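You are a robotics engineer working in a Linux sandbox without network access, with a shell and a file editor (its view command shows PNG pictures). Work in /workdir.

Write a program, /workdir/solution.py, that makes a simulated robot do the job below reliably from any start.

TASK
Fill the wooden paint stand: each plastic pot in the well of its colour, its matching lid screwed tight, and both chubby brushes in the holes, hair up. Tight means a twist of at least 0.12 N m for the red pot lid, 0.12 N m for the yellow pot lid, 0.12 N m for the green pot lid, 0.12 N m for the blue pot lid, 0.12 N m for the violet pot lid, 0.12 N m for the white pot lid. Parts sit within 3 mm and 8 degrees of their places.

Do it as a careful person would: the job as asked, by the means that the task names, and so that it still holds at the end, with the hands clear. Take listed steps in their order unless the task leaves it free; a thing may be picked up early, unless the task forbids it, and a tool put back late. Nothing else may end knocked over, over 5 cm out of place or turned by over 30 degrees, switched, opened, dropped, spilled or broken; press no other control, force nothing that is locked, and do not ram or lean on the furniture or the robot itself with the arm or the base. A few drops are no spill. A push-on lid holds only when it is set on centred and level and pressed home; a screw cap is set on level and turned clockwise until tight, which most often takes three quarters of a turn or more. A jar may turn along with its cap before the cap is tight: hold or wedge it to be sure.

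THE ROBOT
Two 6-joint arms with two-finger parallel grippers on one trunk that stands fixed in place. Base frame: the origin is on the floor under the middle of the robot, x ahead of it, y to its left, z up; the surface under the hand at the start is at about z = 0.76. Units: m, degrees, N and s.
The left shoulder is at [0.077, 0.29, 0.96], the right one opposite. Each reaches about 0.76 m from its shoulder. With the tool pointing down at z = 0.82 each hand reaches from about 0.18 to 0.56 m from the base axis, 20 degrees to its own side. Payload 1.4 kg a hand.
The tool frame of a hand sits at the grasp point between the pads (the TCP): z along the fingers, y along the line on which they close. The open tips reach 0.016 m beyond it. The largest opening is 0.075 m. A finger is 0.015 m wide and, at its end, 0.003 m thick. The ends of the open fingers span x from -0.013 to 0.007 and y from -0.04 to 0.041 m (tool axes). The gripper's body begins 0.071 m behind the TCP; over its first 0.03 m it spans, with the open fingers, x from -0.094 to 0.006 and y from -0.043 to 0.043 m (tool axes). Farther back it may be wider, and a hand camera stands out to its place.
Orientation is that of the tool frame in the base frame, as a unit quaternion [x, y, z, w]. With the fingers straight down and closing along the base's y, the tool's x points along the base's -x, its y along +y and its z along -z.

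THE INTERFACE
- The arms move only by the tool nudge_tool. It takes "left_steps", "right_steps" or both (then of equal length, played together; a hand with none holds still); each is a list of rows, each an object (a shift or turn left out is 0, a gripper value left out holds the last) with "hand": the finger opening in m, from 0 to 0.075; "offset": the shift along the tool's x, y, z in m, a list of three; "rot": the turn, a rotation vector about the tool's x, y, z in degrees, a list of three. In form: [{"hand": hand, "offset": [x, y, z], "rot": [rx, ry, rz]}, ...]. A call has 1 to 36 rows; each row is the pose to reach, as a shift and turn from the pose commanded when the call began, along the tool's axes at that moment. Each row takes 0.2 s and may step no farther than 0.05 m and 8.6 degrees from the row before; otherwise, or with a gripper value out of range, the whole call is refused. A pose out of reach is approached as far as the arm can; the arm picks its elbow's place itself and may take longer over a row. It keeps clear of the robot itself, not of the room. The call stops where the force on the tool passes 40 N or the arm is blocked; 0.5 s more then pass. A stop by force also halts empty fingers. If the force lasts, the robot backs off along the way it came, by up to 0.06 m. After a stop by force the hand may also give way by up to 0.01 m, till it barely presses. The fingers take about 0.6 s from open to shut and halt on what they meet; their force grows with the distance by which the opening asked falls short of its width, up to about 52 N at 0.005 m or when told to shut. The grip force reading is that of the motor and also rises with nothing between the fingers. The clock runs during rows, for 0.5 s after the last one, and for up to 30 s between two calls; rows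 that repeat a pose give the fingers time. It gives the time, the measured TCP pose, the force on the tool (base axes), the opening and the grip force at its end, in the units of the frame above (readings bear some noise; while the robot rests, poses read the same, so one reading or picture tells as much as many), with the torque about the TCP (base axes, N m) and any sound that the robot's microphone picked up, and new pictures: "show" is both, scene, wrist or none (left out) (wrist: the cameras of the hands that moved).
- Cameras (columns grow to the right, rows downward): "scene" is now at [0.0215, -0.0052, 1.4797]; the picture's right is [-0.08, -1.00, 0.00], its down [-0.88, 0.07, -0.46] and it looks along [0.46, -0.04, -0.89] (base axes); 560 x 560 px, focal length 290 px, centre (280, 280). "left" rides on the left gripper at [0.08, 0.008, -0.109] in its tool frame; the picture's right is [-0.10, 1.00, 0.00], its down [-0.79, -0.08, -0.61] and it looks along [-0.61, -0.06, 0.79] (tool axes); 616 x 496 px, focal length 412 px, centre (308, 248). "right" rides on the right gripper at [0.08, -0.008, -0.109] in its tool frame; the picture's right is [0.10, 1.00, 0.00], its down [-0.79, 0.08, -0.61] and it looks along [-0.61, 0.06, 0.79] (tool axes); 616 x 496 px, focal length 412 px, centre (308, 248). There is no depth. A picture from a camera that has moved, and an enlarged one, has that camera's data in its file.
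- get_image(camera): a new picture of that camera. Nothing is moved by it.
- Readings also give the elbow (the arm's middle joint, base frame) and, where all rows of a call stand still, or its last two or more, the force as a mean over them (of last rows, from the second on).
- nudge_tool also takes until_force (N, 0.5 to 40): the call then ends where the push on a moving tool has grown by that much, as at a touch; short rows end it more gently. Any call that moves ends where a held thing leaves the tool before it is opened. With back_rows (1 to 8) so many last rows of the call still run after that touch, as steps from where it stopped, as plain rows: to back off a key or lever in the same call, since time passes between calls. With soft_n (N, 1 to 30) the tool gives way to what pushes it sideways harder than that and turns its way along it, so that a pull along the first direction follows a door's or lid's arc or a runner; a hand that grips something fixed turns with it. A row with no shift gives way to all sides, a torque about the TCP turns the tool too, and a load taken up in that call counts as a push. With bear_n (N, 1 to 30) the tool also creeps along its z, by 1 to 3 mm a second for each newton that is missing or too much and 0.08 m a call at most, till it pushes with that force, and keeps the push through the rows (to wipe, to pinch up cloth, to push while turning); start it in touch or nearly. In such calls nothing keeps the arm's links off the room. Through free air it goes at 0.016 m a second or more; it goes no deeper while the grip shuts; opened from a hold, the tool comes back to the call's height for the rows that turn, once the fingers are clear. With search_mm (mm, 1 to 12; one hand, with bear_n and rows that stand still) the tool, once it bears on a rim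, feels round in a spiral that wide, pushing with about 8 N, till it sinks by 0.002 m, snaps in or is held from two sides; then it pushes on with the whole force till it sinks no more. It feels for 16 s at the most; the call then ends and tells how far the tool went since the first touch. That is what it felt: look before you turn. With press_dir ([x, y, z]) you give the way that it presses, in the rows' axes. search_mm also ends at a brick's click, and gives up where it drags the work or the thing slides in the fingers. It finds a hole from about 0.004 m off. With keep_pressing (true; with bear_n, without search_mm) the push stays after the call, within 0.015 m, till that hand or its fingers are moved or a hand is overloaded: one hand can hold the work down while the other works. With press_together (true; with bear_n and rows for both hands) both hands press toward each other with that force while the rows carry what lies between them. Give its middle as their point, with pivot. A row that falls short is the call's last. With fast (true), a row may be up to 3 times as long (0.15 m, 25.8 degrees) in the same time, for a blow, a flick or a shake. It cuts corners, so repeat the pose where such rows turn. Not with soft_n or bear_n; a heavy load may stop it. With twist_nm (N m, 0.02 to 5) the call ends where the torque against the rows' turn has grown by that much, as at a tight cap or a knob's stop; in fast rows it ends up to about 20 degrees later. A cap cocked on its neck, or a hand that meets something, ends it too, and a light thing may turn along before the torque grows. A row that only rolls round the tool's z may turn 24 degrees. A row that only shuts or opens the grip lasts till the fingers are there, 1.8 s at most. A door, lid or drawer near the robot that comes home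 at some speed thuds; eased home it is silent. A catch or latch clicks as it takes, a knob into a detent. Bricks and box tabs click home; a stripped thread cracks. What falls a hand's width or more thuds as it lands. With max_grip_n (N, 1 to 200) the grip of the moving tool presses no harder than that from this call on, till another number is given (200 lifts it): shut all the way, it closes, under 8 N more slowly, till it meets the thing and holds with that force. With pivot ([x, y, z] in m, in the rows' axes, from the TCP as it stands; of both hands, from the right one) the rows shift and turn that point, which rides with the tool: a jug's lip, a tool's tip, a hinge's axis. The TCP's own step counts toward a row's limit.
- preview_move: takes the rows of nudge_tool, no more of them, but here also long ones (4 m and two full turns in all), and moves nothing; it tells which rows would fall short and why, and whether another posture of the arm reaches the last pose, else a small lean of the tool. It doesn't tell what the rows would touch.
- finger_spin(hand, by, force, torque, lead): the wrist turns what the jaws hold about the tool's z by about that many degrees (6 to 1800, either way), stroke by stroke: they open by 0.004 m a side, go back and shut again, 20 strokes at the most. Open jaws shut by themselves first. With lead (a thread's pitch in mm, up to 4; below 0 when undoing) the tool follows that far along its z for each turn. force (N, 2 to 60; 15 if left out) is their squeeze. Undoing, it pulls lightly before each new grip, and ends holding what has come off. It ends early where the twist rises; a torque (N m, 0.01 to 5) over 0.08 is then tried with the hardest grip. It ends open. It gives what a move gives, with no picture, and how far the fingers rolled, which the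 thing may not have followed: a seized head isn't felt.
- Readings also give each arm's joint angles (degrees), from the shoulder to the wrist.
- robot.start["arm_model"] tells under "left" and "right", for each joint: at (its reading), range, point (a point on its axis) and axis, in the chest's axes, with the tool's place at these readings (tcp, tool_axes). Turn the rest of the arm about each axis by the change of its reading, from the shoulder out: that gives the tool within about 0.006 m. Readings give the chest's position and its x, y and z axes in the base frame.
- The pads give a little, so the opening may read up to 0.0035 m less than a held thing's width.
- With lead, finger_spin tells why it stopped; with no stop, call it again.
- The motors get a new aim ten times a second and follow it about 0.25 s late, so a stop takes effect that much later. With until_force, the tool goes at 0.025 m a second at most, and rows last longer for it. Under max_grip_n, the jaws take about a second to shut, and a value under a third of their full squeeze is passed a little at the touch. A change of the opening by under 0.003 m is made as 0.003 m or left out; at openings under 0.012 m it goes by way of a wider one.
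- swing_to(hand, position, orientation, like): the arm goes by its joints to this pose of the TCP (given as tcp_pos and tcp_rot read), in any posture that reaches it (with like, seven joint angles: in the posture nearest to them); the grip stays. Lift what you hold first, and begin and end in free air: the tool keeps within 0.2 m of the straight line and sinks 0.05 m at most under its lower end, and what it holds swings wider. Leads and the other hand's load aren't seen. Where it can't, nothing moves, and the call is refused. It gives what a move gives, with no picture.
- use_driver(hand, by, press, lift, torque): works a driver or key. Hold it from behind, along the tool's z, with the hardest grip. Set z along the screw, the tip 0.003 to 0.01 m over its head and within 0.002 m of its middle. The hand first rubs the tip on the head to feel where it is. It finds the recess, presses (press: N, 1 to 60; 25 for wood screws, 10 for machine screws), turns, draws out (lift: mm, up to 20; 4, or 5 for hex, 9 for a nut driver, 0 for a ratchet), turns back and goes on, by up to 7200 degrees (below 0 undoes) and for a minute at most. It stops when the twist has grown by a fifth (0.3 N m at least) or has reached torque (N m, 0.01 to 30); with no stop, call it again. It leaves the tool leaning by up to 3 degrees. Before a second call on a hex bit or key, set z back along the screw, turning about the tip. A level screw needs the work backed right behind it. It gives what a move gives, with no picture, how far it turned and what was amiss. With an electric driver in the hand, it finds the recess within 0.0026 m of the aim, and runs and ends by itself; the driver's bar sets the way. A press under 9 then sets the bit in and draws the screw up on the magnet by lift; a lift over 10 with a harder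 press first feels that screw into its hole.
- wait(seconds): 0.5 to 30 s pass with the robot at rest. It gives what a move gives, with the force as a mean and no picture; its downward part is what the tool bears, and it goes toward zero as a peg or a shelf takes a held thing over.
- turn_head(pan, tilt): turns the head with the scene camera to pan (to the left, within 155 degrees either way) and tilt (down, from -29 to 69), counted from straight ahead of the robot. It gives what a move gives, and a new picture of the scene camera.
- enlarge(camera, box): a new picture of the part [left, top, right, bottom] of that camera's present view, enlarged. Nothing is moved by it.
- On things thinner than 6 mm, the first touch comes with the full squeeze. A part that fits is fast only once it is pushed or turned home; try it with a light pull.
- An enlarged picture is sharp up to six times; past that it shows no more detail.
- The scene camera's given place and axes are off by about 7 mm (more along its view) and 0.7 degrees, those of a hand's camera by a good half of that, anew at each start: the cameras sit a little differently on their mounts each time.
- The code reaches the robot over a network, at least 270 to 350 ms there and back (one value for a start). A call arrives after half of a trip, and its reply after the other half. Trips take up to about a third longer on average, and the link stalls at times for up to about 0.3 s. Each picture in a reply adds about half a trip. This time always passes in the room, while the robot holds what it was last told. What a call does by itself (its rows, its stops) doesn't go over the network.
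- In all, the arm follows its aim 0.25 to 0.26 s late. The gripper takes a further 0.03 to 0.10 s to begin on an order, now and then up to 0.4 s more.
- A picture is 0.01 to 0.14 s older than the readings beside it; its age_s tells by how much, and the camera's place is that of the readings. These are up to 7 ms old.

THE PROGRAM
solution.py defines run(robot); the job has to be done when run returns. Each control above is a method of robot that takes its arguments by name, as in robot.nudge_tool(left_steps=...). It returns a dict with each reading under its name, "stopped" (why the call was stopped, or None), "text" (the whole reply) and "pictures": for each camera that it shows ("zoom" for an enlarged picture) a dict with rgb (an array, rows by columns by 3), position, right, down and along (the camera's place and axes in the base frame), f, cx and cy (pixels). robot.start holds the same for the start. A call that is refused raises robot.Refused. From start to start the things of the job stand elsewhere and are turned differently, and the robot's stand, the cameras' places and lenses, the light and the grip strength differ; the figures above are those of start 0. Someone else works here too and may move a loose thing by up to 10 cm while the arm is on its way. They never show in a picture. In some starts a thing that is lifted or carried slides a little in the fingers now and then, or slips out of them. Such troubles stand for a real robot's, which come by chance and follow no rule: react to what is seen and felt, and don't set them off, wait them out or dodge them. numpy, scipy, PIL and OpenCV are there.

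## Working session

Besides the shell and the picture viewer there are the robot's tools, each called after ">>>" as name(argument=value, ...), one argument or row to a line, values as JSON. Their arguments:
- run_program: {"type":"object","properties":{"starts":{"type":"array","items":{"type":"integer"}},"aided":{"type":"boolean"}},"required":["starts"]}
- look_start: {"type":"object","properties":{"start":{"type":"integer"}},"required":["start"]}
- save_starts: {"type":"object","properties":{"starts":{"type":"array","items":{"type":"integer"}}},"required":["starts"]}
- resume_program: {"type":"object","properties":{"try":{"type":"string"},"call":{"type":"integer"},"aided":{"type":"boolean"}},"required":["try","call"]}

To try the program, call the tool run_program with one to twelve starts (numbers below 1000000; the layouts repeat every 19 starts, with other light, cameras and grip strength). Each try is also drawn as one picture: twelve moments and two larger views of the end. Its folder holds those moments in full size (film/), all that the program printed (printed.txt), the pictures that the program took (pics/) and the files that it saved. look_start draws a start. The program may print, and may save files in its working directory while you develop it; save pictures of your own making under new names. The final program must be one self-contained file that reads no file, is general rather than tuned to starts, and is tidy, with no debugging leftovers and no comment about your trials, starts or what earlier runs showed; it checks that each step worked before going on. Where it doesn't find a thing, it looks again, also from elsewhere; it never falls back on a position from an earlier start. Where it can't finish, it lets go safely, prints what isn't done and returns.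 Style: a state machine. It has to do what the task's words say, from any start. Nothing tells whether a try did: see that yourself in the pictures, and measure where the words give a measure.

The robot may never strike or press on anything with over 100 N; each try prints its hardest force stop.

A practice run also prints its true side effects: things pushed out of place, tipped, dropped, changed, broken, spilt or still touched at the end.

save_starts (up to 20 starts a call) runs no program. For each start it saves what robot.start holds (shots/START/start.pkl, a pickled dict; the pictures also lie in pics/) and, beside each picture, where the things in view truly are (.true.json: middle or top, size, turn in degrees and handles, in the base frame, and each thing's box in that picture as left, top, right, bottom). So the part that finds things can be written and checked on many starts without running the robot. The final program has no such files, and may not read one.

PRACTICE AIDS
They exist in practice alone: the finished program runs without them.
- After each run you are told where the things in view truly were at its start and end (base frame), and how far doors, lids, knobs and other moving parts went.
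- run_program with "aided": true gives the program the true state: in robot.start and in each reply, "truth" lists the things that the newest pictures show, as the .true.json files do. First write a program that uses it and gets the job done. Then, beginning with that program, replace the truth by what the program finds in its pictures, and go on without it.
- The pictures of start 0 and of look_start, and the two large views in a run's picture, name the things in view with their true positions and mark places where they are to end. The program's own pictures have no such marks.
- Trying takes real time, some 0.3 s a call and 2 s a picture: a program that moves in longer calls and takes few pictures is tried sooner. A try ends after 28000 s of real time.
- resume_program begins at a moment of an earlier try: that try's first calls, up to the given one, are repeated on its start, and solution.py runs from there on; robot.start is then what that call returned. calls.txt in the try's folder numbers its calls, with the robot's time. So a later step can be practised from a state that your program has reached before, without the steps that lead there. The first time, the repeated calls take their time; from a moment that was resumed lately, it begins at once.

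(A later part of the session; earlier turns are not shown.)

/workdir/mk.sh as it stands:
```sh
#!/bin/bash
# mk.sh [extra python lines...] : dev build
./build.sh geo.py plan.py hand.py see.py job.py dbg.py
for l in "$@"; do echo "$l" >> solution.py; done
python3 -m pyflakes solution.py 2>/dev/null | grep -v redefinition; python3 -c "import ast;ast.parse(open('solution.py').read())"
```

```bash
cd /workdir; grep -v "INSPECT" runs/054_start133/log.txt | cut -c1-200
```

```text
#1519 set_lid white t=2524 real=0
  #1526 rest white lid 1  [ 295.2 -492.4  774.8] m0.93 err [ 0.8 -6.2  3.8] tilt 21/18
  #1529 rest white lid 2  [ 295.8 -492.4  774.7] m0.91 err [ 1.4 -6.3  3.7] tilt 15/18
  #1536 take right white lid grip [-0.9 -0.  12.3] lean 0/0.0 w 35.8
  #1539 held right white lid 1  moved [-4.1  0.6 -1.2] 0.7 deg m0.78 err [ 0.9 -5.3  2.7] tilt 15/15
  #1545 held right white lid 2  moved [-2.6  2.   0.2] 6.4 deg m0.84 err [-1.2 -3.8  0.6] tilt 12/15
  #1545 held right white lid 1  moved [-1.4 -1.  -1.2] 0.8 deg m0.94 err [ 0.2 -4.5  2.1] tilt 13/15
  #1553 held right white lid 1  moved [-0.6 -1.1 -0.6] 1.4 deg m0.75 err [-2.1 -1.5 -0.2] tilt 2/2
  #1557 held right white lid 2  moved [-0.3 -1.1 -1. ] 1.9 deg m0.85 err [-1.8 -1.6  0.3] tilt 2/2
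  #1557 held right white lid 1  moved [-0.1  0.2  0.5] 0.3 deg m0.74 err [-2.  -1.5 -0.3] tilt 2/2
  #1561 rest white pot 1  [278.9 -44.7 780.2] m0.93 err [-1.5 -0.5  1.2] tilt 0/0
  #1572 INSERT right white lid True h -1.3 [ 0.7 -0.1 -1.3] tilt 0.5 grip [-4.7  0.7 11.1] lean -2/-3.5 w 35.8 lands 3 beside [0. 0.]
#1574 screw_lid white t=2654 real=64
  #1608 HANGS True 1.00
  #1610 held right white jar 1  moved [1.  0.1 0.8] 0.2 deg m0.92 err [-3.6 -1.5  1.2] tilt 2/1
#1610 tighten_lid white t=2721 real=90
  #1617 held right white jar 1  moved [ 4.4  5.7 -0.9] 0.4 deg m0.73 err [-2.7 -1.  -0.7] tilt 89/90
  #1620 held right white jar 2  moved [4.3 3.7 0.1] 0.2 deg m0.78 err [-1.5 -0.5  0.8] tilt 90/90
  #1627 take left white jar grip [-1.1 -0.  16.2] lean -180/-0.0 w 34.4
  #1627 met at [-59.1   2.1 977.4] axis [-0. -1.  0.]
  twists False 50 7 1 6 6 4 5 3 3 3 0 8 9 4 6
  twists True 27 1 1 2 5 2 6 11 12 12 20 13 13 26 36
  #1718 held right white jar 1  moved [-0.3  0.3  2.2] 0.7 deg m0.57 err [-4.3  1.9  5.9] tilt 90/90
#1718 seat_jar white t=2878 real=174
  #1722 held right white jar 1  moved [ 0.5 -0.  -0.6] 2.0 deg m0.87 err [-2.8  0.1 -1.3] tilt 2/1
  #1724 anchor [2.  0.5 0.3] [-0.   0.1 -0.1]
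  #1745 INSERT right white jar True h -1.2 [ 0.4  0.1 -1.2] tilt 0.3 grip [ 2.1  0.3 28.7] lean 2/-0.5 w 35.3 lands 9 beside [0. 0.]
  SEATED white jar off [0.8 0.1 0. ] tilt 0
#1748 inspect_jar white t=2927 real=201
not done: chubby brush
not done: chubby brush
glides 12 [2.5 3.2 3.5 3.5]
END #1751 t=2935 real=204 done 6 troubles 0
```

```bash
cd /workdir; ./mk.sh "STOP=lambda J,n:sum(J.troubles.values())>4 or len(J.done)>5" "RESUME='/workdir/runs/053_start133/state_1567_recover.pkl'"
```

```text
(no output)
```

>>> resume_program(
  try="053_start133",
  call=1567,
  aided=true,
)

```text
start 133: the program ran to its end; ended at 2931 s after 186 calls; force stops 0; side effects: none; picture: runs/055_start133/film.png
truly, at the start (base frame, m): red paint pot middle [0.444, 0.357, 0.787], turned 78.0 degrees; yellow paint pot middle [0.299, 0.411, 0.778], turned -172.0 degrees; green paint pot middle [0.281, 0.196, 0.783], turned -61.0 degrees; blue paint pot middle [0.451, 0.202, 0.787], turned 30.0 degrees; violet paint pot middle [0.378, 0.202, 0.787], turned 129.0 degrees; white paint pot middle [0.381, 0.393, 0.783], turned 105.0 degrees; chubby paintbrush middle [0.386, 0.127, 0.784], turned -90.0 degrees; chubby paintbrush middle [0.383, -0.238, 0.784], turned -89.0 degrees; red pot lid middle [0.472, -0.318, 0.774], turned -3.0 degrees; yellow pot lid middle [0.413, -0.477, 0.774], turned -79.0 degrees; green pot lid middle [0.392, -0.396, 0.774], turned -107.0 degrees; blue pot lid middle [0.414, -0.3, 0.774], turned -133.0 degrees; violet pot lid middle [0.482, -0.417, 0.772], turned 2.0 degrees; white pot lid middle [0.295, -0.483, 0.771], turned 77.0 degrees; paint stand middle [0.415, -0.05, 0.774], turned -90.0 degrees; lid board middle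 [0.384, -0.349, 0.771], turned -89.0 degrees
truly, at the end (base frame, m): red paint pot middle [0.46, 0.037, 0.794], turned 165.0 degrees; yellow paint pot middle [0.389, 0.038, 0.794], turned -172.0 degrees; green paint pot middle [0.461, -0.028, 0.794], turned -54.0 degrees; blue paint pot middle [0.389, -0.028, 0.794], turned -91.0 degrees; violet paint pot middle [0.46, -0.092, 0.794], turned 145.0 degrees; white paint pot middle [0.389, -0.093, 0.794], turned -26.0 degrees; chubby paintbrush middle [0.386, 0.127, 0.784], turned -90.0 degrees; chubby paintbrush middle [0.383, -0.239, 0.784], turned -89.0 degrees; red pot lid middle [0.46, 0.037, 0.809], turned 153.0 degrees; yellow pot lid middle [0.389, 0.038, 0.809], turned 1.0 degrees; green pot lid middle [0.461, -0.028, 0.809], turned -175.0 degrees; blue pot lid middle [0.389, -0.028, 0.809], turned -16.0 degrees; violet pot lid middle [0.46, -0.092, 0.809], turned -45.0 degrees; white pot lid middle [0.389, -0.093, 0.809], turned -55.0 degrees; lid board middle [0.384, -0.35, 0.771], turned -89.0 degrees
truly, parts that move: spare paint drawer slides from 0 (shut) to 320 (open) mm: 0 at the start, 0 to 0 on the way, 0 at the end
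END #1753 t=2930 real=163 done 6 troubles 0
```

```bash
cd /workdir; grep -v "INSPECT" runs/055_start133/log.txt | cut -c1-200
```

```text
#1567 recover white t=2620 real=0
#1567 survey white t=2620 real=0
  #1571 HANGS True 0.80
  lost []
#1574 stage_pot white t=2630 real=10
  #1578 held right white jar 1  moved [-1.5 -0.   1.5] 1.6 deg m0.88 err [-4.  -2.1  4.2] tilt 1/4
  #1584 down right [279.3 -43.9 779. ]
#1584 screw_lid white t=2654 real=21
  #1618 HANGS True 1.00
  #1620 held right white jar 1  moved [ 0.8 -0.   1.1] 0.6 deg m0.93 err [-3.8 -1.1  1.4] tilt 2/1
#1620 tighten_lid white t=2725 real=51
  #1627 held right white jar 1  moved [ 4.2  5.9 -0.9] 0.4 deg m0.74 err [-3.  -2.  -0.7] tilt 90/90
  #1630 held right white jar 2  moved [ 3.9  3.9 -0.5] 0.6 deg m0.76 err [-1.9 -0.7  0.9] tilt 90/90
  #1637 take left white jar grip [-1.   0.  16.4] lean 180/0.0 w 34.7
  #1637 met at [-60.6   1.7 977.7] axis [-0. -1.  0.]
  twists False 50 5 3 0 4 3 0 3 2 1 3 3 3 3 0
  twists True 27 6 3 14 14 11 14 17 15 22 20 20 30 40 51
  #1728 held right white jar 1  moved [-2.3  0.1  2.2] 1.8 deg m0.64 err [-3.3  1.2  5.4] tilt 91/90
#1728 seat_jar white t=2884 real=140
  #1732 held right white jar 1  moved [ 0.4 -0.1 -0.3] 1.5 deg m0.89 err [-2.6  0.3 -1.5] tilt 1/2
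  #1734 anchor [1.9 0.3 0.3] [-0.1  0.2 -0. ]
  #1747 INSERT right white jar True h -0.8 [-0.1  0.5 -0.8] tilt 0.6 grip [-1.1  0.  29.3] lean 3/0.5 w 35.8 lands 8 beside [0. 0.]
  SEATED white jar off [-0.2  0.1  0. ] tilt 0
#1750 inspect_jar white t=2922 real=160
not done: chubby brush
not done: chubby brush
glides 8 [2.5 3.4 3.5 3.5]
END #1753 t=2930 real=163 done 6 troubles 0
```

```bash
cd /workdir; mkdir -p old/v10; cp geo.py plan.py hand.py see.py job.py dbg.py old/v10/; ./mk.sh "STOP=lambda J,n:sum(J.troubles.values())>9" "FORCE=24"
```

```text
(no output)
```

>>> run_program(
  starts=[136,137,138,139,140,141,142,143,144,145,146,147],
  aided=true,
)

```text
start 136: the program ran to its end; ended at 3016 s after 1691 calls; force stops 0; side effects: none; picture: runs/056_start136/film.png
truly, at the start (base frame, m): yellow paint pot middle [0.281, 0.308, 0.783], turned 76.0 degrees; green paint pot middle [0.303, 0.464, 0.787], turned -165.0 degrees; blue paint pot middle [0.441, 0.285, 0.787], turned 115.0 degrees; violet paint pot middle [0.395, 0.361, 0.787], turned 4.0 degrees; white paint pot middle [0.484, 0.503, 0.783], turned -86.0 degrees; chubby paintbrush middle [0.385, 0.237, 0.784], turned -90.0 degrees; chubby paintbrush middle [0.379, -0.13, 0.784], turned -87.0 degrees; red pot lid middle [0.357, -0.264, 0.774], turned -80.0 degrees; yellow pot lid middle [0.411, -0.204, 0.774], turned 110.0 degrees; green pot lid middle [0.428, -0.267, 0.774], turned -87.0 degrees; blue pot lid middle [0.288, -0.258, 0.772], turned 32.0 degrees; violet pot lid middle [0.479, -0.179, 0.772], turned 168.0 degrees; white pot lid middle [0.368, -0.325, 0.774], turned -164.0 degrees; paint pot board middle [0.385, 0.35, 0.771], turned -90.0 degrees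; paint stand middle [0.415, 0.05, 0.774], turned -90.0 degrees; lid board middle [0.384, -0.241, 0.771], turned -87.0 degrees
truly, at the end (base frame, m): red paint pot middle [0.46, 0.136, 0.794], turned 93.0 degrees; yellow paint pot middle [0.39, 0.137, 0.794], turned 20.0 degrees; violet paint pot middle [0.461, 0.007, 0.794], turned 176.0 degrees; chubby paintbrush middle [0.455, -0.05, 0.845], turned -119.0 degrees; chubby paintbrush middle [0.385, -0.05, 0.845], turned -25.0 degrees; red pot lid middle [0.46, 0.136, 0.809], turned 124.0 degrees; yellow pot lid middle [0.39, 0.137, 0.809], turned -54.0 degrees; green pot lid middle [0.46, 0.072, 0.809], turned 97.0 degrees; blue pot lid middle [0.389, 0.072, 0.809], turned 21.0 degrees; violet pot lid middle [0.461, 0.007, 0.809], turned -86.0 degrees; white pot lid middle [0.389, 0.007, 0.809], turned 101.0 degrees; paint pot board middle [0.385, 0.35, 0.771], turned -90.0 degrees
END #1691 t=3014 real=2189 done 8 troubles 0

start 137: the program ran to its end; ended at 3172 s after 1560 calls; force stops 0; side effects: none; picture: runs/056_start137/film.png
truly, at the start (base frame, m): red paint pot middle [0.355, 0.428, 0.778], turned 88.0 degrees; yellow paint pot middle [0.447, 0.48, 0.787], turned -113.0 degrees; green paint pot middle [0.488, 0.306, 0.787], turned 171.0 degrees; blue paint pot middle [0.554, 0.311, 0.787], turned -4.0 degrees; violet paint pot middle [0.509, 0.484, 0.787], turned 169.0 degrees; white paint pot middle [0.393, 0.332, 0.787], turned -170.0 degrees; chubby paintbrush middle [0.462, 0.261, 0.784], turned -97.0 degrees; chubby paintbrush middle [0.485, -0.138, 0.784], turned -93.0 degrees; red pot lid middle [0.394, -0.219, 0.774], turned -176.0 degrees; yellow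 pot lid middle [0.572, -0.391, 0.77], turned 62.0 degrees; green pot lid middle [0.385, -0.386, 0.771], turned 81.0 degrees; blue pot lid middle [0.46, -0.324, 0.774], turned -169.0 degrees; violet pot lid middle [0.476, -0.182, 0.774], turned -93.0 degrees; white pot lid middle [0.579, -0.269, 0.771], turned 169.0 degrees; lid board middle [0.479, -0.249, 0.771], turned -93.0 degrees; paint pot board middle [0.476, 0.374, 0.771], turned -97.0 degrees
truly, at the end (base frame, m): chubby paintbrush middle [0.486, -0.05, 0.845], turned -78.0 degrees; chubby paintbrush middle [0.555, -0.05, 0.845], turned -19.0 degrees; red pot lid middle [0.56, 0.137, 0.809], turned 151.0 degrees; yellow pot lid middle [0.488, 0.137, 0.809], turned 18.0 degrees; green pot lid middle [0.561, 0.072, 0.809], turned 133.0 degrees; blue pot lid middle [0.489, 0.072, 0.809], turned 46.0 degrees; violet pot lid middle [0.56, 0.008, 0.809], turned -166.0 degrees; white pot lid middle [0.489, 0.008, 0.809], turned 60.0 degrees; paint pot board middle [0.476, 0.374, 0.771], turned -97.0 degrees
truly, parts that move: pen drawer slides from 0 (shut) to 320 (open) mm: 0 at the start, 0 to 0 on the way, 0 at the end; spare paint drawer slides from 0 (shut) to 320 (open) mm: 0 at the start, 0 to 0 on the way, 0 at the end
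trouble: the left arm stopped in row 8 (left hand): the arm was blocked; the commanded pose is now the measure
END #1560 t=3170 real=2143 done 8 troubles 1

start 138: the program ran to its end; ended at 2916 s after 1784 calls; force stops 0; side effects: none; picture: runs/056_start138/film.png
truly, at the start (base frame, m): red paint pot middle [0.235, 0.271, 0.783], turned 1.0 degrees; yellow paint pot middle [0.241, 0.205, 0.783], turned -2.0 degrees; green paint pot middle [0.383, 0.16, 0.787], turned 30.0 degrees; blue paint pot middle [0.259, 0.337, 0.787], turned 16.0 degrees; violet paint pot middle [0.322, 0.28, 0.787], turned -18.0 degrees; white paint pot middle [0.441, 0.341, 0.783], turned -172.0 degrees; chubby paintbrush middle [0.35, 0.105, 0.784], turned -87.0 degrees; chubby paintbrush middle [0.298, -0.289, 0.784], turned -84.0 degrees; red pot lid middle [0.235, -0.38, 0.774], turned -11.0 degrees; yellow pot lid middle [0.34, -0.527, 0.774], turned 129.0 degrees; green pot lid middle [0.375, -0.409, 0.774], turned 1.0 degrees; blue pot lid middle [0.271, -0.431, 0.774], turned -84.0 degrees; violet pot lid middle [0.299, -0.349, 0.774], turned -75.0 degrees; white pot lid middle [0.235, -0.491, 0.774], turned -89.0 degrees; paint stand middle [0.365, -0.1, 0.774], turned -90.0 degrees; wide flat paintbrush middle [0.513, -0.219, 0.794], turned 64.0 degrees
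truly, at the end (base frame, m): chubby paintbrush middle [0.335, -0.2, 0.845], turned -138.0 degrees; chubby paintbrush middle [0.405, -0.199, 0.845], turned -9.0 degrees; red pot lid middle [0.411, -0.013, 0.809], turned 153.0 degrees; yellow pot lid middle [0.339, -0.013, 0.809], turned 39.0 degrees; green pot lid middle [0.41, -0.078, 0.809], turned -40.0 degrees; blue pot lid middle [0.34, -0.079, 0.809], turned -103.0 degrees; violet pot lid middle [0.411, -0.143, 0.809], turned 123.0 degrees; white pot lid middle [0.339, -0.144, 0.809], turned -111.0 degrees; lid board middle [0.309, -0.399, 0.771], turned -84.0 degrees; postcard-size canvas board middle [0.515, 0.525, 0.762], turned -95.0 degrees
END #1784 t=2914 real=2044 done 8 troubles 0

start 139: the program ran to its end; ended at 3158 s after 1615 calls; force stops 0; side effects: none; picture: runs/056_start139/film.png
truly, at the start (base frame, m): red paint pot middle [0.579, 0.264, 0.787], turned -115.0 degrees; yellow paint pot middle [0.639, 0.386, 0.783], turned -98.0 degrees; green paint pot middle [0.468, 0.186, 0.787], turned 127.0 degrees; blue paint pot middle [0.58, 0.19, 0.787], turned -88.0 degrees; violet paint pot middle [0.477, 0.272, 0.787], turned 28.0 degrees; white paint pot middle [0.471, 0.334, 0.787], turned 176.0 degrees; chubby paintbrush middle [0.538, 0.123, 0.784], turned -90.0 degrees; chubby paintbrush middle [0.496, -0.234, 0.784], turned -85.0 degrees; red pot lid middle [0.449, -0.325, 0.774], turned -72.0 degrees; yellow pot lid middle [0.502, -0.432, 0.774], turned -66.0 degrees; green pot lid middle [0.525, -0.323, 0.774], turned 159.0 degrees; blue pot lid middle [0.601, -0.286, 0.771], turned -40.0 degrees; violet pot lid middle [0.435, -0.487, 0.772],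 turned 81.0 degrees; white pot lid middle [0.611, -0.406, 0.772], turned 65.0 degrees; lid board middle [0.506, -0.345, 0.771], turned -85.0 degrees; paint pot board middle [0.538, 0.236, 0.771], turned -90.0 degrees
truly, at the end (base frame, m): red paint pot middle [0.61, 0.037, 0.794], turned 138.0 degrees; yellow paint pot middle [0.54, 0.037, 0.794], turned 162.0 degrees; green paint pot middle [0.611, -0.028, 0.794], turned -90.0 degrees; violet paint pot middle [0.611, -0.093, 0.794], turned -158.0 degrees; white paint pot middle [0.539, -0.094, 0.794], turned 54.0 degrees; chubby paintbrush middle [0.606, -0.15, 0.845], turned -19.0 degrees; chubby paintbrush middle [0.535, -0.15, 0.845], turned -49.0 degrees; red pot lid middle [0.61, 0.037, 0.809], turned 81.0 degrees; yellow pot lid middle [0.54, 0.037, 0.809], turned 128.0 degrees; green pot lid middle [0.611, -0.028, 0.809], turned 122.0 degrees; blue pot lid middle [0.538, -0.028, 0.809], turned -41.0 degrees; violet pot lid middle [0.611, -0.093, 0.809], turned 102.0 degrees; white pot lid middle [0.539, -0.094, 0.809], turned 170.0 degrees
truly, parts that move: pen drawer slides from 0 (shut) to 320 (open) mm: 0 at the start, 0 to 0 on the way, 0 at the end; spare paint drawer slides from 0 (shut) to 320 (open) mm: 0 at the start, 0 to 0 on the way, 0 at the end
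END #1615 t=3156 real=2107 done 8 troubles 0

start 140: the program ran to its end; ended at 2808 s after 1578 calls; force stops 0; side effects: none; picture: runs/056_start140/film.png
truly, at the start (base frame, m): red paint pot middle [0.396, 0.214, 0.787], turned -42.0 degrees; yellow paint pot middle [0.273, 0.276, 0.779], turned 129.0 degrees; green paint pot middle [0.33, 0.214, 0.787], turned 12.0 degrees; blue paint pot middle [0.369, 0.4, 0.783], turned -24.0 degrees; violet paint pot middle [0.299, 0.352, 0.783], turned 40.0 degrees; white paint pot middle [0.367, 0.338, 0.787], turned -8.0 degrees; chubby paintbrush middle [0.413, 0.134, 0.784], turned -88.0 degrees; chubby paintbrush middle [0.385, -0.239, 0.784], turned -90.0 degrees; red pot lid middle [0.286, -0.386, 0.771], turned -121.0 degrees; yellow pot lid middle [0.407, -0.495, 0.773], turned -21.0 degrees; blue pot lid middle [0.36, -0.311, 0.774], turned -150.0 degrees; violet pot lid middle [0.427, -0.304, 0.774], turned -90.0 degrees; white pot lid middle [0.287, -0.47, 0.772], turned 52.0 degrees; paint pot board middle [0.409, 0.247, 0.771], turned -88.0 degrees; paint stand middle [0.415, -0.05, 0.774], turned -90.0 degrees; bottle cap middle [0.57, 0.15, 0.766], turned -90.0 degrees
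truly, at the end (base frame, m): chubby paintbrush middle [0.455, -0.15, 0.845], turned -108.0 degrees; chubby paintbrush middle [0.385, -0.15, 0.845], turned 1.0 degrees; red pot lid middle [0.461, 0.037, 0.809], turned 71.0 degrees; yellow pot lid middle [0.39, 0.037, 0.809], turned -42.0 degrees; green pot lid middle [0.461, -0.028, 0.809], turned 74.0 degrees; blue pot lid middle [0.389, -0.029, 0.809], turned 22.0 degrees; violet pot lid middle [0.46, -0.094, 0.809], turned 169.0 degrees; white pot lid middle [0.389, -0.093, 0.809], turned -143.0 degrees; lid board middle [0.385, -0.35, 0.771], turned -90.0 degrees
truly, parts that move: spare paint drawer slides from 0 (shut) to 320 (open) mm: 0 at the start, 0 to 0 on the way, 0 at the end
END #1578 t=2806 real=1996 done 8 troubles 0

start 141: the program ran to its end; ended at 2684 s after 1418 calls; force stops 0; side effects: none; picture: runs/056_start141/film.png
truly, at the start (base frame, m): red paint pot middle [0.464, 0.209, 0.787], turned -41.0 degrees; yellow paint pot middle [0.448, 0.28, 0.787], turned 71.0 degrees; green paint pot middle [0.383, 0.314, 0.787], turned 67.0 degrees; blue paint pot middle [0.296, 0.208, 0.783], turned 78.0 degrees; violet paint pot middle [0.321, 0.339, 0.787], turned -113.0 degrees; white paint pot middle [0.476, 0.388, 0.787], turned 38.0 degrees; chubby paintbrush middle [0.404, 0.134, 0.784], turned -87.0 degrees; chubby paintbrush middle [0.371, -0.247, 0.784], turned -81.0 degrees; red pot lid middle [0.313, -0.317, 0.774], turned -54.0 degrees; yellow pot lid middle [0.47, -0.452, 0.774], turned 36.0 degrees; blue pot lid middle [0.449, -0.364, 0.774], turned -84.0 degrees; violet pot lid middle [0.375, -0.397, 0.774], turned -11.0 degrees; white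 pot lid middle [0.311, -0.489, 0.772], turned -97.0 degrees; paint stand middle [0.415, -0.05, 0.774], turned -90.0 degrees; paint pot board middle [0.397, 0.247, 0.771], turned -87.0 degrees; lid board middle [0.388, -0.357, 0.771], turned -81.0 degrees
truly, at the end (base frame, m): red paint pot middle [0.461, 0.037, 0.794], turned -120.0 degrees; green paint pot middle [0.46, -0.028, 0.794], turned -39.0 degrees; white paint pot middle [0.39, -0.093, 0.794], turned -100.0 degrees; chubby paintbrush middle [0.455, -0.15, 0.845], turned -118.0 degrees; chubby paintbrush middle [0.385, -0.15, 0.845], turned -17.0 degrees; red pot lid middle [0.461, 0.037, 0.809], turned 136.0 degrees; yellow pot lid middle [0.389, 0.038, 0.809], turned -7.0 degrees; green pot lid middle [0.46, -0.028, 0.809], turned 118.0 degrees; blue pot lid middle [0.389, -0.027, 0.809], turned -89.0 degrees; violet pot lid middle [0.461, -0.093, 0.809], turned 154.0 degrees; white pot lid middle [0.39, -0.093, 0.809], turned 92.0 degrees; lid board middle [0.388, -0.357, 0.771], turned -81.0 degrees; paint pot board middle [0.397, 0.247, 0.771], turned -87.0 degrees
truly, parts that move: pen drawer slides from 0 (shut) to 320 (open) mm: 0 at the start, 0 to 0 on the way, 0 at the end
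END #1418 t=2682 real=1871 done 8 troubles 0

start 142: the program ran to its end; ended at 2678 s after 1378 calls; force stops 0; side effects: none; picture: runs/056_start142/film.png
truly, at the start (base frame, m): red paint pot middle [0.487, 0.305, 0.787], turned 167.0 degrees; yellow paint pot middle [0.337, 0.406, 0.783], turned 170.0 degrees; green paint pot middle [0.361, 0.191, 0.787], turned 32.0 degrees; blue paint pot middle [0.46, 0.228, 0.787], turned 84.0 degrees; violet paint pot middle [0.355, 0.291, 0.787], turned 167.0 degrees; white paint pot middle [0.481, 0.393, 0.787], turned -98.0 degrees; chubby paintbrush middle [0.435, 0.147, 0.784], turned -85.0 degrees; chubby paintbrush middle [0.459, -0.266, 0.784], turned -97.0 degrees; red pot lid middle [0.339, -0.429, 0.771], turned 95.0 degrees; yellow pot lid middle [0.483, -0.391, 0.774], turned 11.0 degrees; green pot lid middle [0.537, -0.425, 0.772], turned 83.0 degrees; blue pot lid middle [0.429, -0.337, 0.774], turned -11.0 degrees; violet pot lid middle [0.351, -0.339, 0.771], turned 96.0 degrees; white pot lid middle [0.53, -0.494, 0.771], turned -39.0 degrees; lid board middle [0.445, -0.376, 0.771], turned -97.0 degrees; paint pot board middle [0.425, 0.26, 0.771], turned -85.0 degrees
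truly, at the end (base frame, m): red paint pot middle [0.51, 0.037, 0.794], turned 56.0 degrees; yellow paint pot middle [0.439, 0.037, 0.794], turned -67.0 degrees; green paint pot middle [0.51, -0.028, 0.794], turned 74.0 degrees; violet paint pot middle [0.51, -0.093, 0.794], turned -43.0 degrees; white paint pot middle [0.439, -0.094, 0.794], turned 53.0 degrees; chubby paintbrush middle [0.505, -0.15, 0.845], turned -77.0 degrees; chubby paintbrush middle [0.435, -0.15, 0.845], turned -31.0 degrees; red pot lid middle [0.51, 0.037, 0.809], turned -69.0 degrees; yellow pot lid middle [0.439, 0.037, 0.809], turned 121.0 degrees; green pot lid middle [0.51, -0.028, 0.809], turned 61.0 degrees; blue pot lid middle [0.438, -0.028, 0.809], turned 61.0 degrees; violet pot lid middle [0.51, -0.093, 0.809], turned 149.0 degrees; white pot lid middle [0.439, -0.094, 0.809], turned 98.0 degrees; lid board middle [0.445, -0.376, 0.771], turned -97.0 degrees
truly, parts that move: spare paint drawer slides from 0 (shut) to 320 (open) mm: 0 at the start, 0 to 0 on the way, 0 at the end; pen drawer slides from 0 (shut) to 320 (open) mm: 0 at the start, 0 to 0 on the way, 0 at the end
trouble: the yellow lid is not seen where it should be
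trouble: the right arm fell short
END #1378 t=2676 real=1840 done 8 troubles 2

start 143: the program ran to its end; ended at 3043 s after 1496 calls; force stops 0; side effects: none; picture: runs/056_start143/film.png
truly, at the start (base frame, m): yellow paint pot middle [0.348, 0.341, 0.787], turned -112.0 degrees; green paint pot middle [0.393, 0.421, 0.787], turned 129.0 degrees; blue paint pot middle [0.465, 0.332, 0.787], turned -55.0 degrees; white paint pot middle [0.455, 0.447, 0.783], turned -110.0 degrees; chubby paintbrush middle [0.428, 0.18, 0.784], turned -91.0 degrees; chubby paintbrush middle [0.43, -0.183, 0.784], turned -82.0 degrees; red pot lid middle [0.349, -0.239, 0.774], turned 65.0 degrees; yellow pot lid middle [0.528, -0.393, 0.774], turned 40.0 degrees; green pot lid middle [0.49, -0.315, 0.774], turned -82.0 degrees; blue pot lid middle [0.374, -0.327, 0.774], turned -91.0 degrees; white pot lid middle [0.364, -0.395, 0.773], turned 48.0 degrees; paint stand middle [0.465, 0.0, 0.774], turned -90.0 degrees; paint pot board middle [0.431, 0.293, 0.771], turned -92.0 degrees; lid board middle [0.445, -0.293, 0.771], turned -82.0 degrees; wide flat paintbrush middle [0.613, -0.119, 0.794], turned 64.0 degrees; mixing cup middle [0.632, -0.086, 0.775], turned -91.0 degrees
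truly, at the end (base frame, m): green paint pot middle [0.511, 0.021, 0.794], turned -3.0 degrees; chubby paintbrush middle [0.435, -0.1, 0.845], turned -114.0 degrees; chubby paintbrush middle [0.506, -0.1, 0.845], turned 63.0 degrees; red pot lid middle [0.511, 0.087, 0.809], turned -146.0 degrees; yellow pot lid middle [0.438, 0.087, 0.809], turned -131.0 degrees; green pot lid middle [0.511, 0.021, 0.809], turned 85.0 degrees; blue pot lid middle [0.438, 0.022, 0.809], turned -145.0 degrees; violet pot lid middle [0.51, -0.043, 0.809], turned 77.0 degrees; white pot lid middle [0.44, -0.043, 0.809], turned 15.0 degrees; paint pot board middle [0.431, 0.293, 0.771], turned -92.0 degrees
truly, parts that move: spare paint drawer slides from 0 (shut) to 320 (open) mm: 0 at the start, 0 to 0 on the way, 0 at the end; pen drawer slides from 0 (shut) to 320 (open) mm: 0 at the start, 0 to 0 on the way, 0 at the end
END #1496 t=3041 real=2099 done 8 troubles 0

start 144: the program ran to its end; ended at 2868 s after 1624 calls; force stops 0; side effects: none; picture: runs/056_start144/film.png
truly, at the start (base frame, m): red paint pot middle [0.43, 0.5, 0.787], turned 111.0 degrees; yellow paint pot middle [0.333, 0.472, 0.787], turned 168.0 degrees; green paint pot middle [0.251, 0.334, 0.787], turned -138.0 degrees; blue paint pot middle [0.354, 0.328, 0.787], turned -69.0 degrees; violet paint pot middle [0.27, 0.484, 0.787], turned -163.0 degrees; white paint pot middle [0.277, 0.398, 0.787], turned -73.0 degrees; chubby paintbrush middle [0.333, 0.259, 0.784], turned -95.0 degrees; chubby paintbrush middle [0.316, -0.163, 0.784], turned -85.0 degrees; red pot lid middle [0.297, -0.29, 0.774], turned -108.0 degrees; yellow pot lid middle [0.413, -0.396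, 0.774], turned -67.0 degrees; green pot lid middle [0.326, -0.365, 0.774], turned -3.0 degrees; blue pot lid middle [0.349, -0.217, 0.774], turned 108.0 degrees; violet pot lid middle [0.414, -0.214, 0.773], turned -17.0 degrees; white pot lid middle [0.241, -0.386, 0.773], turned -3.0 degrees; paint stand middle [0.365, 0.05, 0.774], turned -90.0 degrees; paint pot board middle [0.343, 0.372, 0.771], turned -95.0 degrees
truly, at the end (base frame, m): red paint pot middle [0.409, 0.136, 0.794], turned -143.0 degrees; yellow paint pot middle [0.338, 0.136, 0.794], turned -4.0 degrees; green paint pot middle [0.409, 0.071, 0.794], turned -155.0 degrees; blue paint pot middle [0.339, 0.071, 0.794], turned 147.0 degrees; white paint pot middle [0.339, 0.005, 0.794], turned -100.0 degrees; chubby paintbrush middle [0.404, -0.051, 0.845], turned -119.0 degrees; chubby paintbrush middle [0.335, -0.051, 0.845], turned 1.0 degrees; red pot lid middle [0.409, 0.136, 0.809], turned -61.0 degrees; yellow pot lid middle [0.338, 0.136, 0.809], turned 89.0 degrees; green pot lid middle [0.409, 0.071, 0.809], turned 1.0 degrees; blue pot lid middle [0.339, 0.071, 0.809], turned -106.0 degrees; violet pot lid middle [0.409, 0.007, 0.809], turned -35.0 degrees; white pot lid middle [0.339, 0.005, 0.809], turned -164.0 degrees; paint pot board middle [0.343, 0.371, 0.771], turned -95.0 degrees; lid board middle [0.326, -0.273, 0.771], turned -85.0 degrees; sponge middle [0.53, -0.51, 0.776]
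trouble: the right arm stopped in row 14 (right hand): the held thing left the tool; the commanded pose is now
END #1624 t=2866 real=2049 done 8 troubles 1

start 145: the program ran to its end; ended at 3270 s after 1639 calls; force stops 0; side effects: none; picture: runs/056_start145/film.png
truly, at the start (base frame, m): red paint pot middle [0.361, 0.485, 0.787], turned -75.0 degrees; yellow paint pot middle [0.346, 0.311, 0.787], turned -25.0 degrees; green paint pot middle [0.411, 0.292, 0.787], turned 95.0 degrees; blue paint pot middle [0.541, 0.34, 0.783], turned -12.0 degrees; violet paint pot middle [0.33, 0.406, 0.783], turned -19.0 degrees; white paint pot middle [0.51, 0.424, 0.787], turned 50.0 degrees; chubby paintbrush middle [0.435, 0.237, 0.784], turned -90.0 degrees; chubby paintbrush middle [0.428, -0.137, 0.784], turned -91.0 degrees; red pot lid middle [0.527, -0.186, 0.771], turned -14.0 degrees; yellow pot lid middle [0.333, -0.234, 0.773], turned 61.0 degrees; green pot lid middle [0.453, -0.32, 0.774], turned -135.0 degrees; blue pot lid middle [0.37, -0.392, 0.772], turned -170.0 degrees; violet pot lid middle [0.426, -0.202, 0.774], turned 149.0 degrees; white pot lid middle [0.357, -0.328, 0.774], turned 85.0 degrees; paint pot board middle [0.435, 0.35, 0.771], turned -90.0 degrees; lid board middle [0.426, -0.248, 0.771], turned -91.0 degrees
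truly, at the end (base frame, m): chubby paintbrush middle [0.505, -0.05, 0.845], turned -110.0 degrees; chubby paintbrush middle [0.436, -0.05, 0.845], turned -31.0 degrees; red pot lid middle [0.51, 0.136, 0.809], turned 100.0 degrees; yellow pot lid middle [0.439, 0.136, 0.809], turned -16.0 degrees; green pot lid middle [0.511, 0.072, 0.809], turned -176.0 degrees; blue pot lid middle [0.439, 0.073, 0.809], turned -48.0 degrees; violet pot lid middle [0.511, 0.007, 0.809], turned 128.0 degrees; white pot lid middle [0.439, 0.006, 0.809], turned 157.0 degrees; paint pot board middle [0.435, 0.35, 0.771], turned -90.0 degrees
truly, parts that move: spare paint drawer slides from 0 (shut) to 320 (open) mm: 0 at the start, 0 to 0 on the way, 0 at the end; pen drawer slides from 0 (shut) to 320 (open) mm: 0 at the start, 0 to 0 on the way, 0 at the end
trouble: the left arm stopped in row 4 (left hand): the held thing left the tool; the commanded pose is now th
trouble: the right arm stopped in row 16 (right hand): the held thing left the tool; the commanded pose is now
trouble: the left arm fell short
trouble: the left arm fell short
trouble: the left arm fell short
END #1639 t=3268 real=2231 done 8 troubles 5

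start 146: the program ran to its end; ended at 3279 s after 1705 calls; force stops 0; side effects: none; picture: runs/056_start146/film.png
truly, at the start (base frame, m): red paint pot middle [0.496, 0.281, 0.787], turned 68.0 degrees; yellow paint pot middle [0.379, 0.307, 0.787], turned -141.0 degrees; green paint pot middle [0.455, 0.149, 0.787], turned 150.0 degrees; blue paint pot middle [0.517, 0.15, 0.787], turned 52.0 degrees; violet paint pot middle [0.376, 0.233, 0.787], turned -103.0 degrees; white paint pot middle [0.373, 0.177, 0.787], turned 104.0 degrees; chubby paintbrush middle [0.443, 0.096, 0.784], turned -90.0 degrees; chubby paintbrush middle [0.425, -0.282, 0.784], turned -87.0 degrees; red pot lid middle [0.363, -0.346, 0.774], turned 172.0 degrees; yellow pot lid middle [0.452, -0.512, 0.774], turned 118.0 degrees; green pot lid middle [0.336, -0.486, 0.771], turned 145.0 degrees; blue pot lid middle [0.472, -0.426, 0.774], turned -7.0 degrees; violet pot lid middle [0.523, -0.332, 0.772], turned 38.0 degrees; white pot lid middle [0.413, -0.443, 0.774], turned 82.0 degrees; paint stand middle [0.465, -0.1, 0.774], turned -90.0 degrees; lid board middle [0.432, -0.393, 0.771], turned -87.0 degrees
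truly, at the end (base frame, m): red paint pot middle [0.51, -0.013, 0.794], turned 132.0 degrees; yellow paint pot middle [0.44, -0.013, 0.794], turned -53.0 degrees; green paint pot middle [0.51, -0.079, 0.794], turned 42.0 degrees; blue paint pot middle [0.44, -0.078, 0.794], turned -3.0 degrees; violet paint pot middle [0.511, -0.144, 0.794], turned 79.0 degrees; white paint pot middle [0.44, -0.143, 0.794], turned 20.0 degrees; chubby paintbrush middle [0.505, -0.201, 0.845], turned -101.0 degrees; chubby paintbrush middle [0.436, -0.2, 0.845], turned -28.0 degrees; red pot lid middle [0.51, -0.013, 0.809], turned -165.0 degrees; yellow pot lid middle [0.44, -0.013, 0.809], turned 137.0 degrees; green pot lid middle [0.51, -0.079, 0.809], turned -30.0 degrees; blue pot lid middle [0.44, -0.078, 0.809], turned -145.0 degrees; violet pot lid middle [0.511, -0.144, 0.809], turned 145.0 degrees; white pot lid middle [0.44, -0.143, 0.809], turned -56.0 degrees; lid board middle [0.432, -0.393, 0.771], turned -87.0 degrees
truly, parts that move: spare paint drawer slides from 0 (shut) to 320 (open) mm: 0 at the start, 0 to 0 on the way, 0 at the end; pen drawer slides from 0 (shut) to 320 (open) mm: 0 at the start, 0 to 0 on the way, 0 at the end
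trouble: the red pot is not seen where it should be
trouble: the left arm fell short
trouble: the right arm stopped in row 8 (right hand): the held thing left the tool; the commanded pose is now 
END #1705 t=3277 real=2291 done 8 troubles 3

start 147: the program ran to its end; ended at 2580 s after 1427 calls; force stops 0; side effects: none; picture: runs/056_start147/film.png
truly, at the start (base frame, m): red paint pot middle [0.392, 0.192, 0.787], turned -98.0 degrees; yellow paint pot middle [0.339, 0.375, 0.787], turned -11.0 degrees; green paint pot middle [0.336, 0.212, 0.787], turned -107.0 degrees; blue paint pot middle [0.449, 0.188, 0.787], turned -152.0 degrees; violet paint pot middle [0.311, 0.297, 0.787], turned -25.0 degrees; white paint pot middle [0.473, 0.354, 0.787], turned -159.0 degrees; chubby paintbrush middle [0.366, 0.139, 0.784], turned -100.0 degrees; chubby paintbrush middle [0.379, -0.238, 0.784], turned -86.0 degrees; red pot lid middle [0.341, -0.305, 0.774], turned -86.0 degrees; yellow pot lid middle [0.409, -0.439, 0.774], turned -173.0 degrees; green pot lid middle [0.461, -0.299, 0.774], turned 102.0 degrees; blue pot lid middle [0.346, -0.379, 0.774], turned -86.0 degrees; violet pot lid middle [0.479, -0.483, 0.771], turned 134.0 degrees; white pot lid middle [0.326, -0.484, 0.774], turned 37.0 degrees; lid board middle [0.386, -0.349, 0.771], turned -86.0 degrees; paint stand middle [0.415, -0.05, 0.774], turned -90.0 degrees
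truly, at the end (base frame, m): red paint pot middle [0.461, 0.037, 0.794], turned 152.0 degrees; green paint pot middle [0.461, -0.028, 0.794], turned 56.0 degrees; white paint pot middle [0.39, -0.093, 0.794], turned 45.0 degrees; chubby paintbrush middle [0.385, -0.15, 0.845], turned -134.0 degrees; chubby paintbrush middle [0.456, -0.15, 0.845], turned -18.0 degrees; red pot lid middle [0.461, 0.037, 0.809], turned 64.0 degrees; yellow pot lid middle [0.388, 0.037, 0.809], turned -14.0 degrees; green pot lid middle [0.461, -0.028, 0.809], turned 155.0 degrees; blue pot lid middle [0.39, -0.028, 0.809], turned 108.0 degrees; violet pot lid middle [0.46, -0.093, 0.809], turned -109.0 degrees; white pot lid middle [0.39, -0.093, 0.809], turned -158.0 degrees; lid board middle [0.386, -0.349, 0.771], turned -86.0 degrees
truly, parts that move: spare paint drawer slides from 0 (shut) to 320 (open) mm: 0 at the start, 0 to 0 on the way, 0 at the end; pen drawer slides from 0 (shut) to 320 (open) mm: 0 at the start, 0 to 0 on the way, 0 at the end
END #1427 t=2579 real=1835 done 8 troubles 0
```

```bash
cd /workdir; for r in 137 142 144 145 146; do echo "== $r"; grep -v INSPECT runs/056_start$r/log.txt | grep -B5 "^trouble" | cut -c1-260; done; grep -H "FORCE\|LEANT" runs/056*/log.txt | cut -c1-200 | head -30; grep -h HANGS runs/056*/log.txt | awk '{print $3,$4}' | sort | uniq -c | head -20
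```

```text
== 137
  #1414 GLIDE right worst [-2.9 -1.2 -7.8] of [8.4 3.1 0.8]
  #1418 anchor [ 0.6 -0.4 -0. ] [ 0.  -0.1 -0.3]
  #1421 anchor [ 0.7  0.5 -0. ] [ 0.2  0.  -0.1]
  #1423 held right chubby brush 2  moved [ 4.7 -1.2 -3.3] 0.4 deg m0.81 err [ 2.3 -1.3 -1.5] tilt 1/0
  #1428 SAYS nudge_tool the left forearm leant on something, up to 13 N | stopped in row 8 (left hand): the arm was blocked; the commanded pose is now the measured one
trouble: the left arm stopped in row 8 (left hand): the arm was blocked; the commanded pose is now the measured one
== 142
  #672 held left yellow pot 1  moved [-0.2 -0.   0.2] 0.0 deg m0.87 err [-1.4  0.3 -0.1] tilt 0/2
  #678 down left [323.1 -35.2 779. ]
#678 set_lid yellow t=1306 real=880
  #684 rest yellow lid 1  [ 474.9 -379.6  774.4] m0.91 err [-0.2 -1.7  0.4] tilt 0/0
  #687 rest yellow lid 2 WEAK [ 474.9 -379.6  774.4] m0.45 err [59.8 40.3  0.4] tilt 0/0
trouble: the yellow lid is not seen where it should be
--
#1310 plant_brush chubby brush t=2509 real=1707
  #1315 rest chubby brush 1  [ 450.9 -254.2  783.1] m0.74 err [-1.2 -2.3 -0.9] tilt 91/90
  #1319 rest chubby brush 2  [ 451.7 -253.5  783.2] m0.75 err [-0.4 -1.6 -0.8] tilt 90/90
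  #1326 take right chubby brush grip [40.1 -0.  11.8] lean -83/-0.0 w 10.0
  #1328 SAYS nudge_tool right hand out of reach, approached as far as the arm can: row 3 (row 3: joint 4 at its end (1 is at the shoulder); short by 0.007 m and 0.0 degrees)
trouble: the right arm fell short
== 144
  #176 met at [  0.6   0.2 976.3] axis [-0. -1.  0.]
  twists True 34 6 7 10 10 10 7 21 14 18 17 16 20 21 42
  #217 held right red jar 1  moved [-0.3 -0.1  0.3] 0.4 deg m0.74 err [-0.1  2.7  1.3] tilt 90/90
#217 seat_jar red t=434 real=368
  #218 SAYS nudge_tool heard: thud | stopped in row 14 (right hand): the held thing left the tool; the commanded pose is now the measured one
trouble: the right arm stopped in row 14 (right hand): the held thing left the tool; the commanded pose is now the measured one
== 145
  #303 rest green pot 1  [412.7 297.1 788.4] m0.85 err [-2.2  1.9  1.4] tilt 0/0
  #306 rest green pot 2  [411.9 296.9 789.1] m0.84 err [-3.   1.8  2.1] tilt 0/0
  #313 take left green pot grip [-1.7  0.   4.2] lean 0/0.0 w 34.6
  #316 held left green pot 1  moved [-0.5 -0.3  3.6] 1.3 deg m0.93 err [-3.4  2.1  2.2] tilt 2/1
  #317 SAYS nudge_tool stopped in row 4 (left hand): the held thing left the tool; the commanded pose is now the measured one
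trouble: the left arm stopped in row 4 (left hand): the held thing left the tool; the commanded pose is now the measured one
--
  #1056 rest blue lid 1  [ 377.  -391.5  772.6] m0.94 err [ 3.2 -2.6  0.6] tilt 22/22
  #1059 rest blue lid 2  [ 376.9 -391.8  772.3] m0.90 err [ 3.  -3.   0.3] tilt 20/22
  #1066 take right blue lid grip [ 0.5 -0.  12.5] lean 0/0.0 w 36.0
  #1069 held right blue lid 1  moved [-1.9 -0.1 -1.8] 0.7 deg m0.97 err [ 2.5 -1.3  0.3] tilt 19/21
  #1070 SAYS nudge_tool stopped in row 16 (right hand): the held thing left the tool; the commanded pose is now the measured one
trouble: the right arm stopped in row 16 (right hand): the held thing left the tool; the commanded pose is now the measured one
--
#1447 plant_brush chubby brush t=2768 real=1899
  #1452 rest chubby brush 1  [ 432.1 -135.3  783.8] m0.71 err [ 0.2 -1.5 -0.2] tilt 91/90
  #1455 rest chubby brush 2  [ 432.  -135.6  783.1] m0.74 err [ 0.1 -1.7 -0.9] tilt 90/90
  #1462 take right chubby brush grip [42.1 -0.  17.9] lean -83/-0.0 w 9.9
  #1469 SAYS nudge_tool left hand out of reach, approached as far as the arm can: row 13 (row 13: the arm would meet the other arm; short by 0.015 m and 2.0 degrees)
trouble: the left arm fell short
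#1469 recover chubby brush t=2823 real=1931
#1469 survey chubby brush t=2823 real=1931
  lost []
#1476 plant_brush chubby brush t=2842 real=1947
  #1482 SAYS nudge_tool left hand out of reach, approached as far as the arm can: row 13 (row 13: the arm would meet the other arm; short by 0.02 m and 2.0 degrees)
trouble: the left arm fell short
#1482 recover chubby brush t=2865 real=1961
#1482 survey chubby brush t=2865 real=1961
  lost []
#1489 plant_brush chubby brush t=2884 real=1979
  #1495 SAYS nudge_tool left hand out of reach, approached as far as the arm can: row 13 (row 13: the arm would meet the other arm; short by 0.021 m and 2.0 degrees)
trouble: the left arm fell short
== 146
#8 calibrate  t=11 real=134
#29 calibrate  t=92 real=170
#50 stage_pot red t=147 real=197
  #54 rest red pot 1 WEAK [482.8 274.6 787. ] m0.01 err [ 59.4 -15.2  -0. ] tilt 0/0
  #57 rest red pot 1 WEAK [482.8 274.6 787. ] m0.01 err [ 59.4 -15.2  -0. ] tilt 0/0
trouble: the red pot is not seen where it should be
--
  #852 held right yellow jar 2  moved [ 4.2  1.7 -1.2] 4.6 deg m0.61 err [ 1.3 -1.  -0.7] tilt 87/87
  LEANT 2 margins 5.3 -> 5.8
  #858 SAYS nudge_tool the left forearm leant on something, up to 5 N
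  #859 SAYS nudge_tool the left forearm leant on something, up to 10 N
  #860 SAYS nudge_tool left hand out of reach, approached as far as the arm can: row 2 (row 2: joint 4 at its end (1 is at the shoulder); short by 0.004 m and 4.0 degrees) | the left forearm leant on something, up to 8 N
trouble: the left arm fell short
--
  #1250 rest white lid 1  [ 393.8 -451.2  777.8] m0.86 err [-4.6 -1.9  3.8] tilt 0/0
  #1253 rest white lid 2  [ 394.5 -453.8  775.8] m0.87 err [-3.9 -4.6  1.8] tilt 0/0
  #1260 take right white lid grip [ 0.5  0.  12.3] lean 0/-0.0 w 35.6
  #1263 held right white lid 1  moved [-0.6 -0.4  0.6] 1.3 deg m0.90 err [-3.5 -3.2  1.7] tilt 2/1
  #1264 SAYS nudge_tool stopped in row 8 (right hand): the held thing left the tool; the commanded pose is now the measured one
trouble: the right arm stopped in row 8 (right hand): the held thing left the tool; the commanded pose is now the measured one
runs/056_start139/log.txt:  LEANT 2 margins 0.0 -> 5.2
runs/056_start146/log.txt:  LEANT 2 margins 5.3 -> 5.8
runs/056_start146/log.txt:  LEANT 2 margins 1.6 -> 11.7
      1 False 0.03
      1 False 0.04
      1 False 0.05
      1 False 0.10
      1 False 0.16
      1 False 0.18
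      1 False 0.22
      1 False 0.23
      1 False 0.29
      1 True 0.83
      1 True 0.85
      4 True 0.86
      2 True 0.87
      1 True 0.88
      3 True 0.89
      1 True 0.90
      5 True 0.91
      7 True 0.92
      6 True 0.93
      2 True 0.94
```

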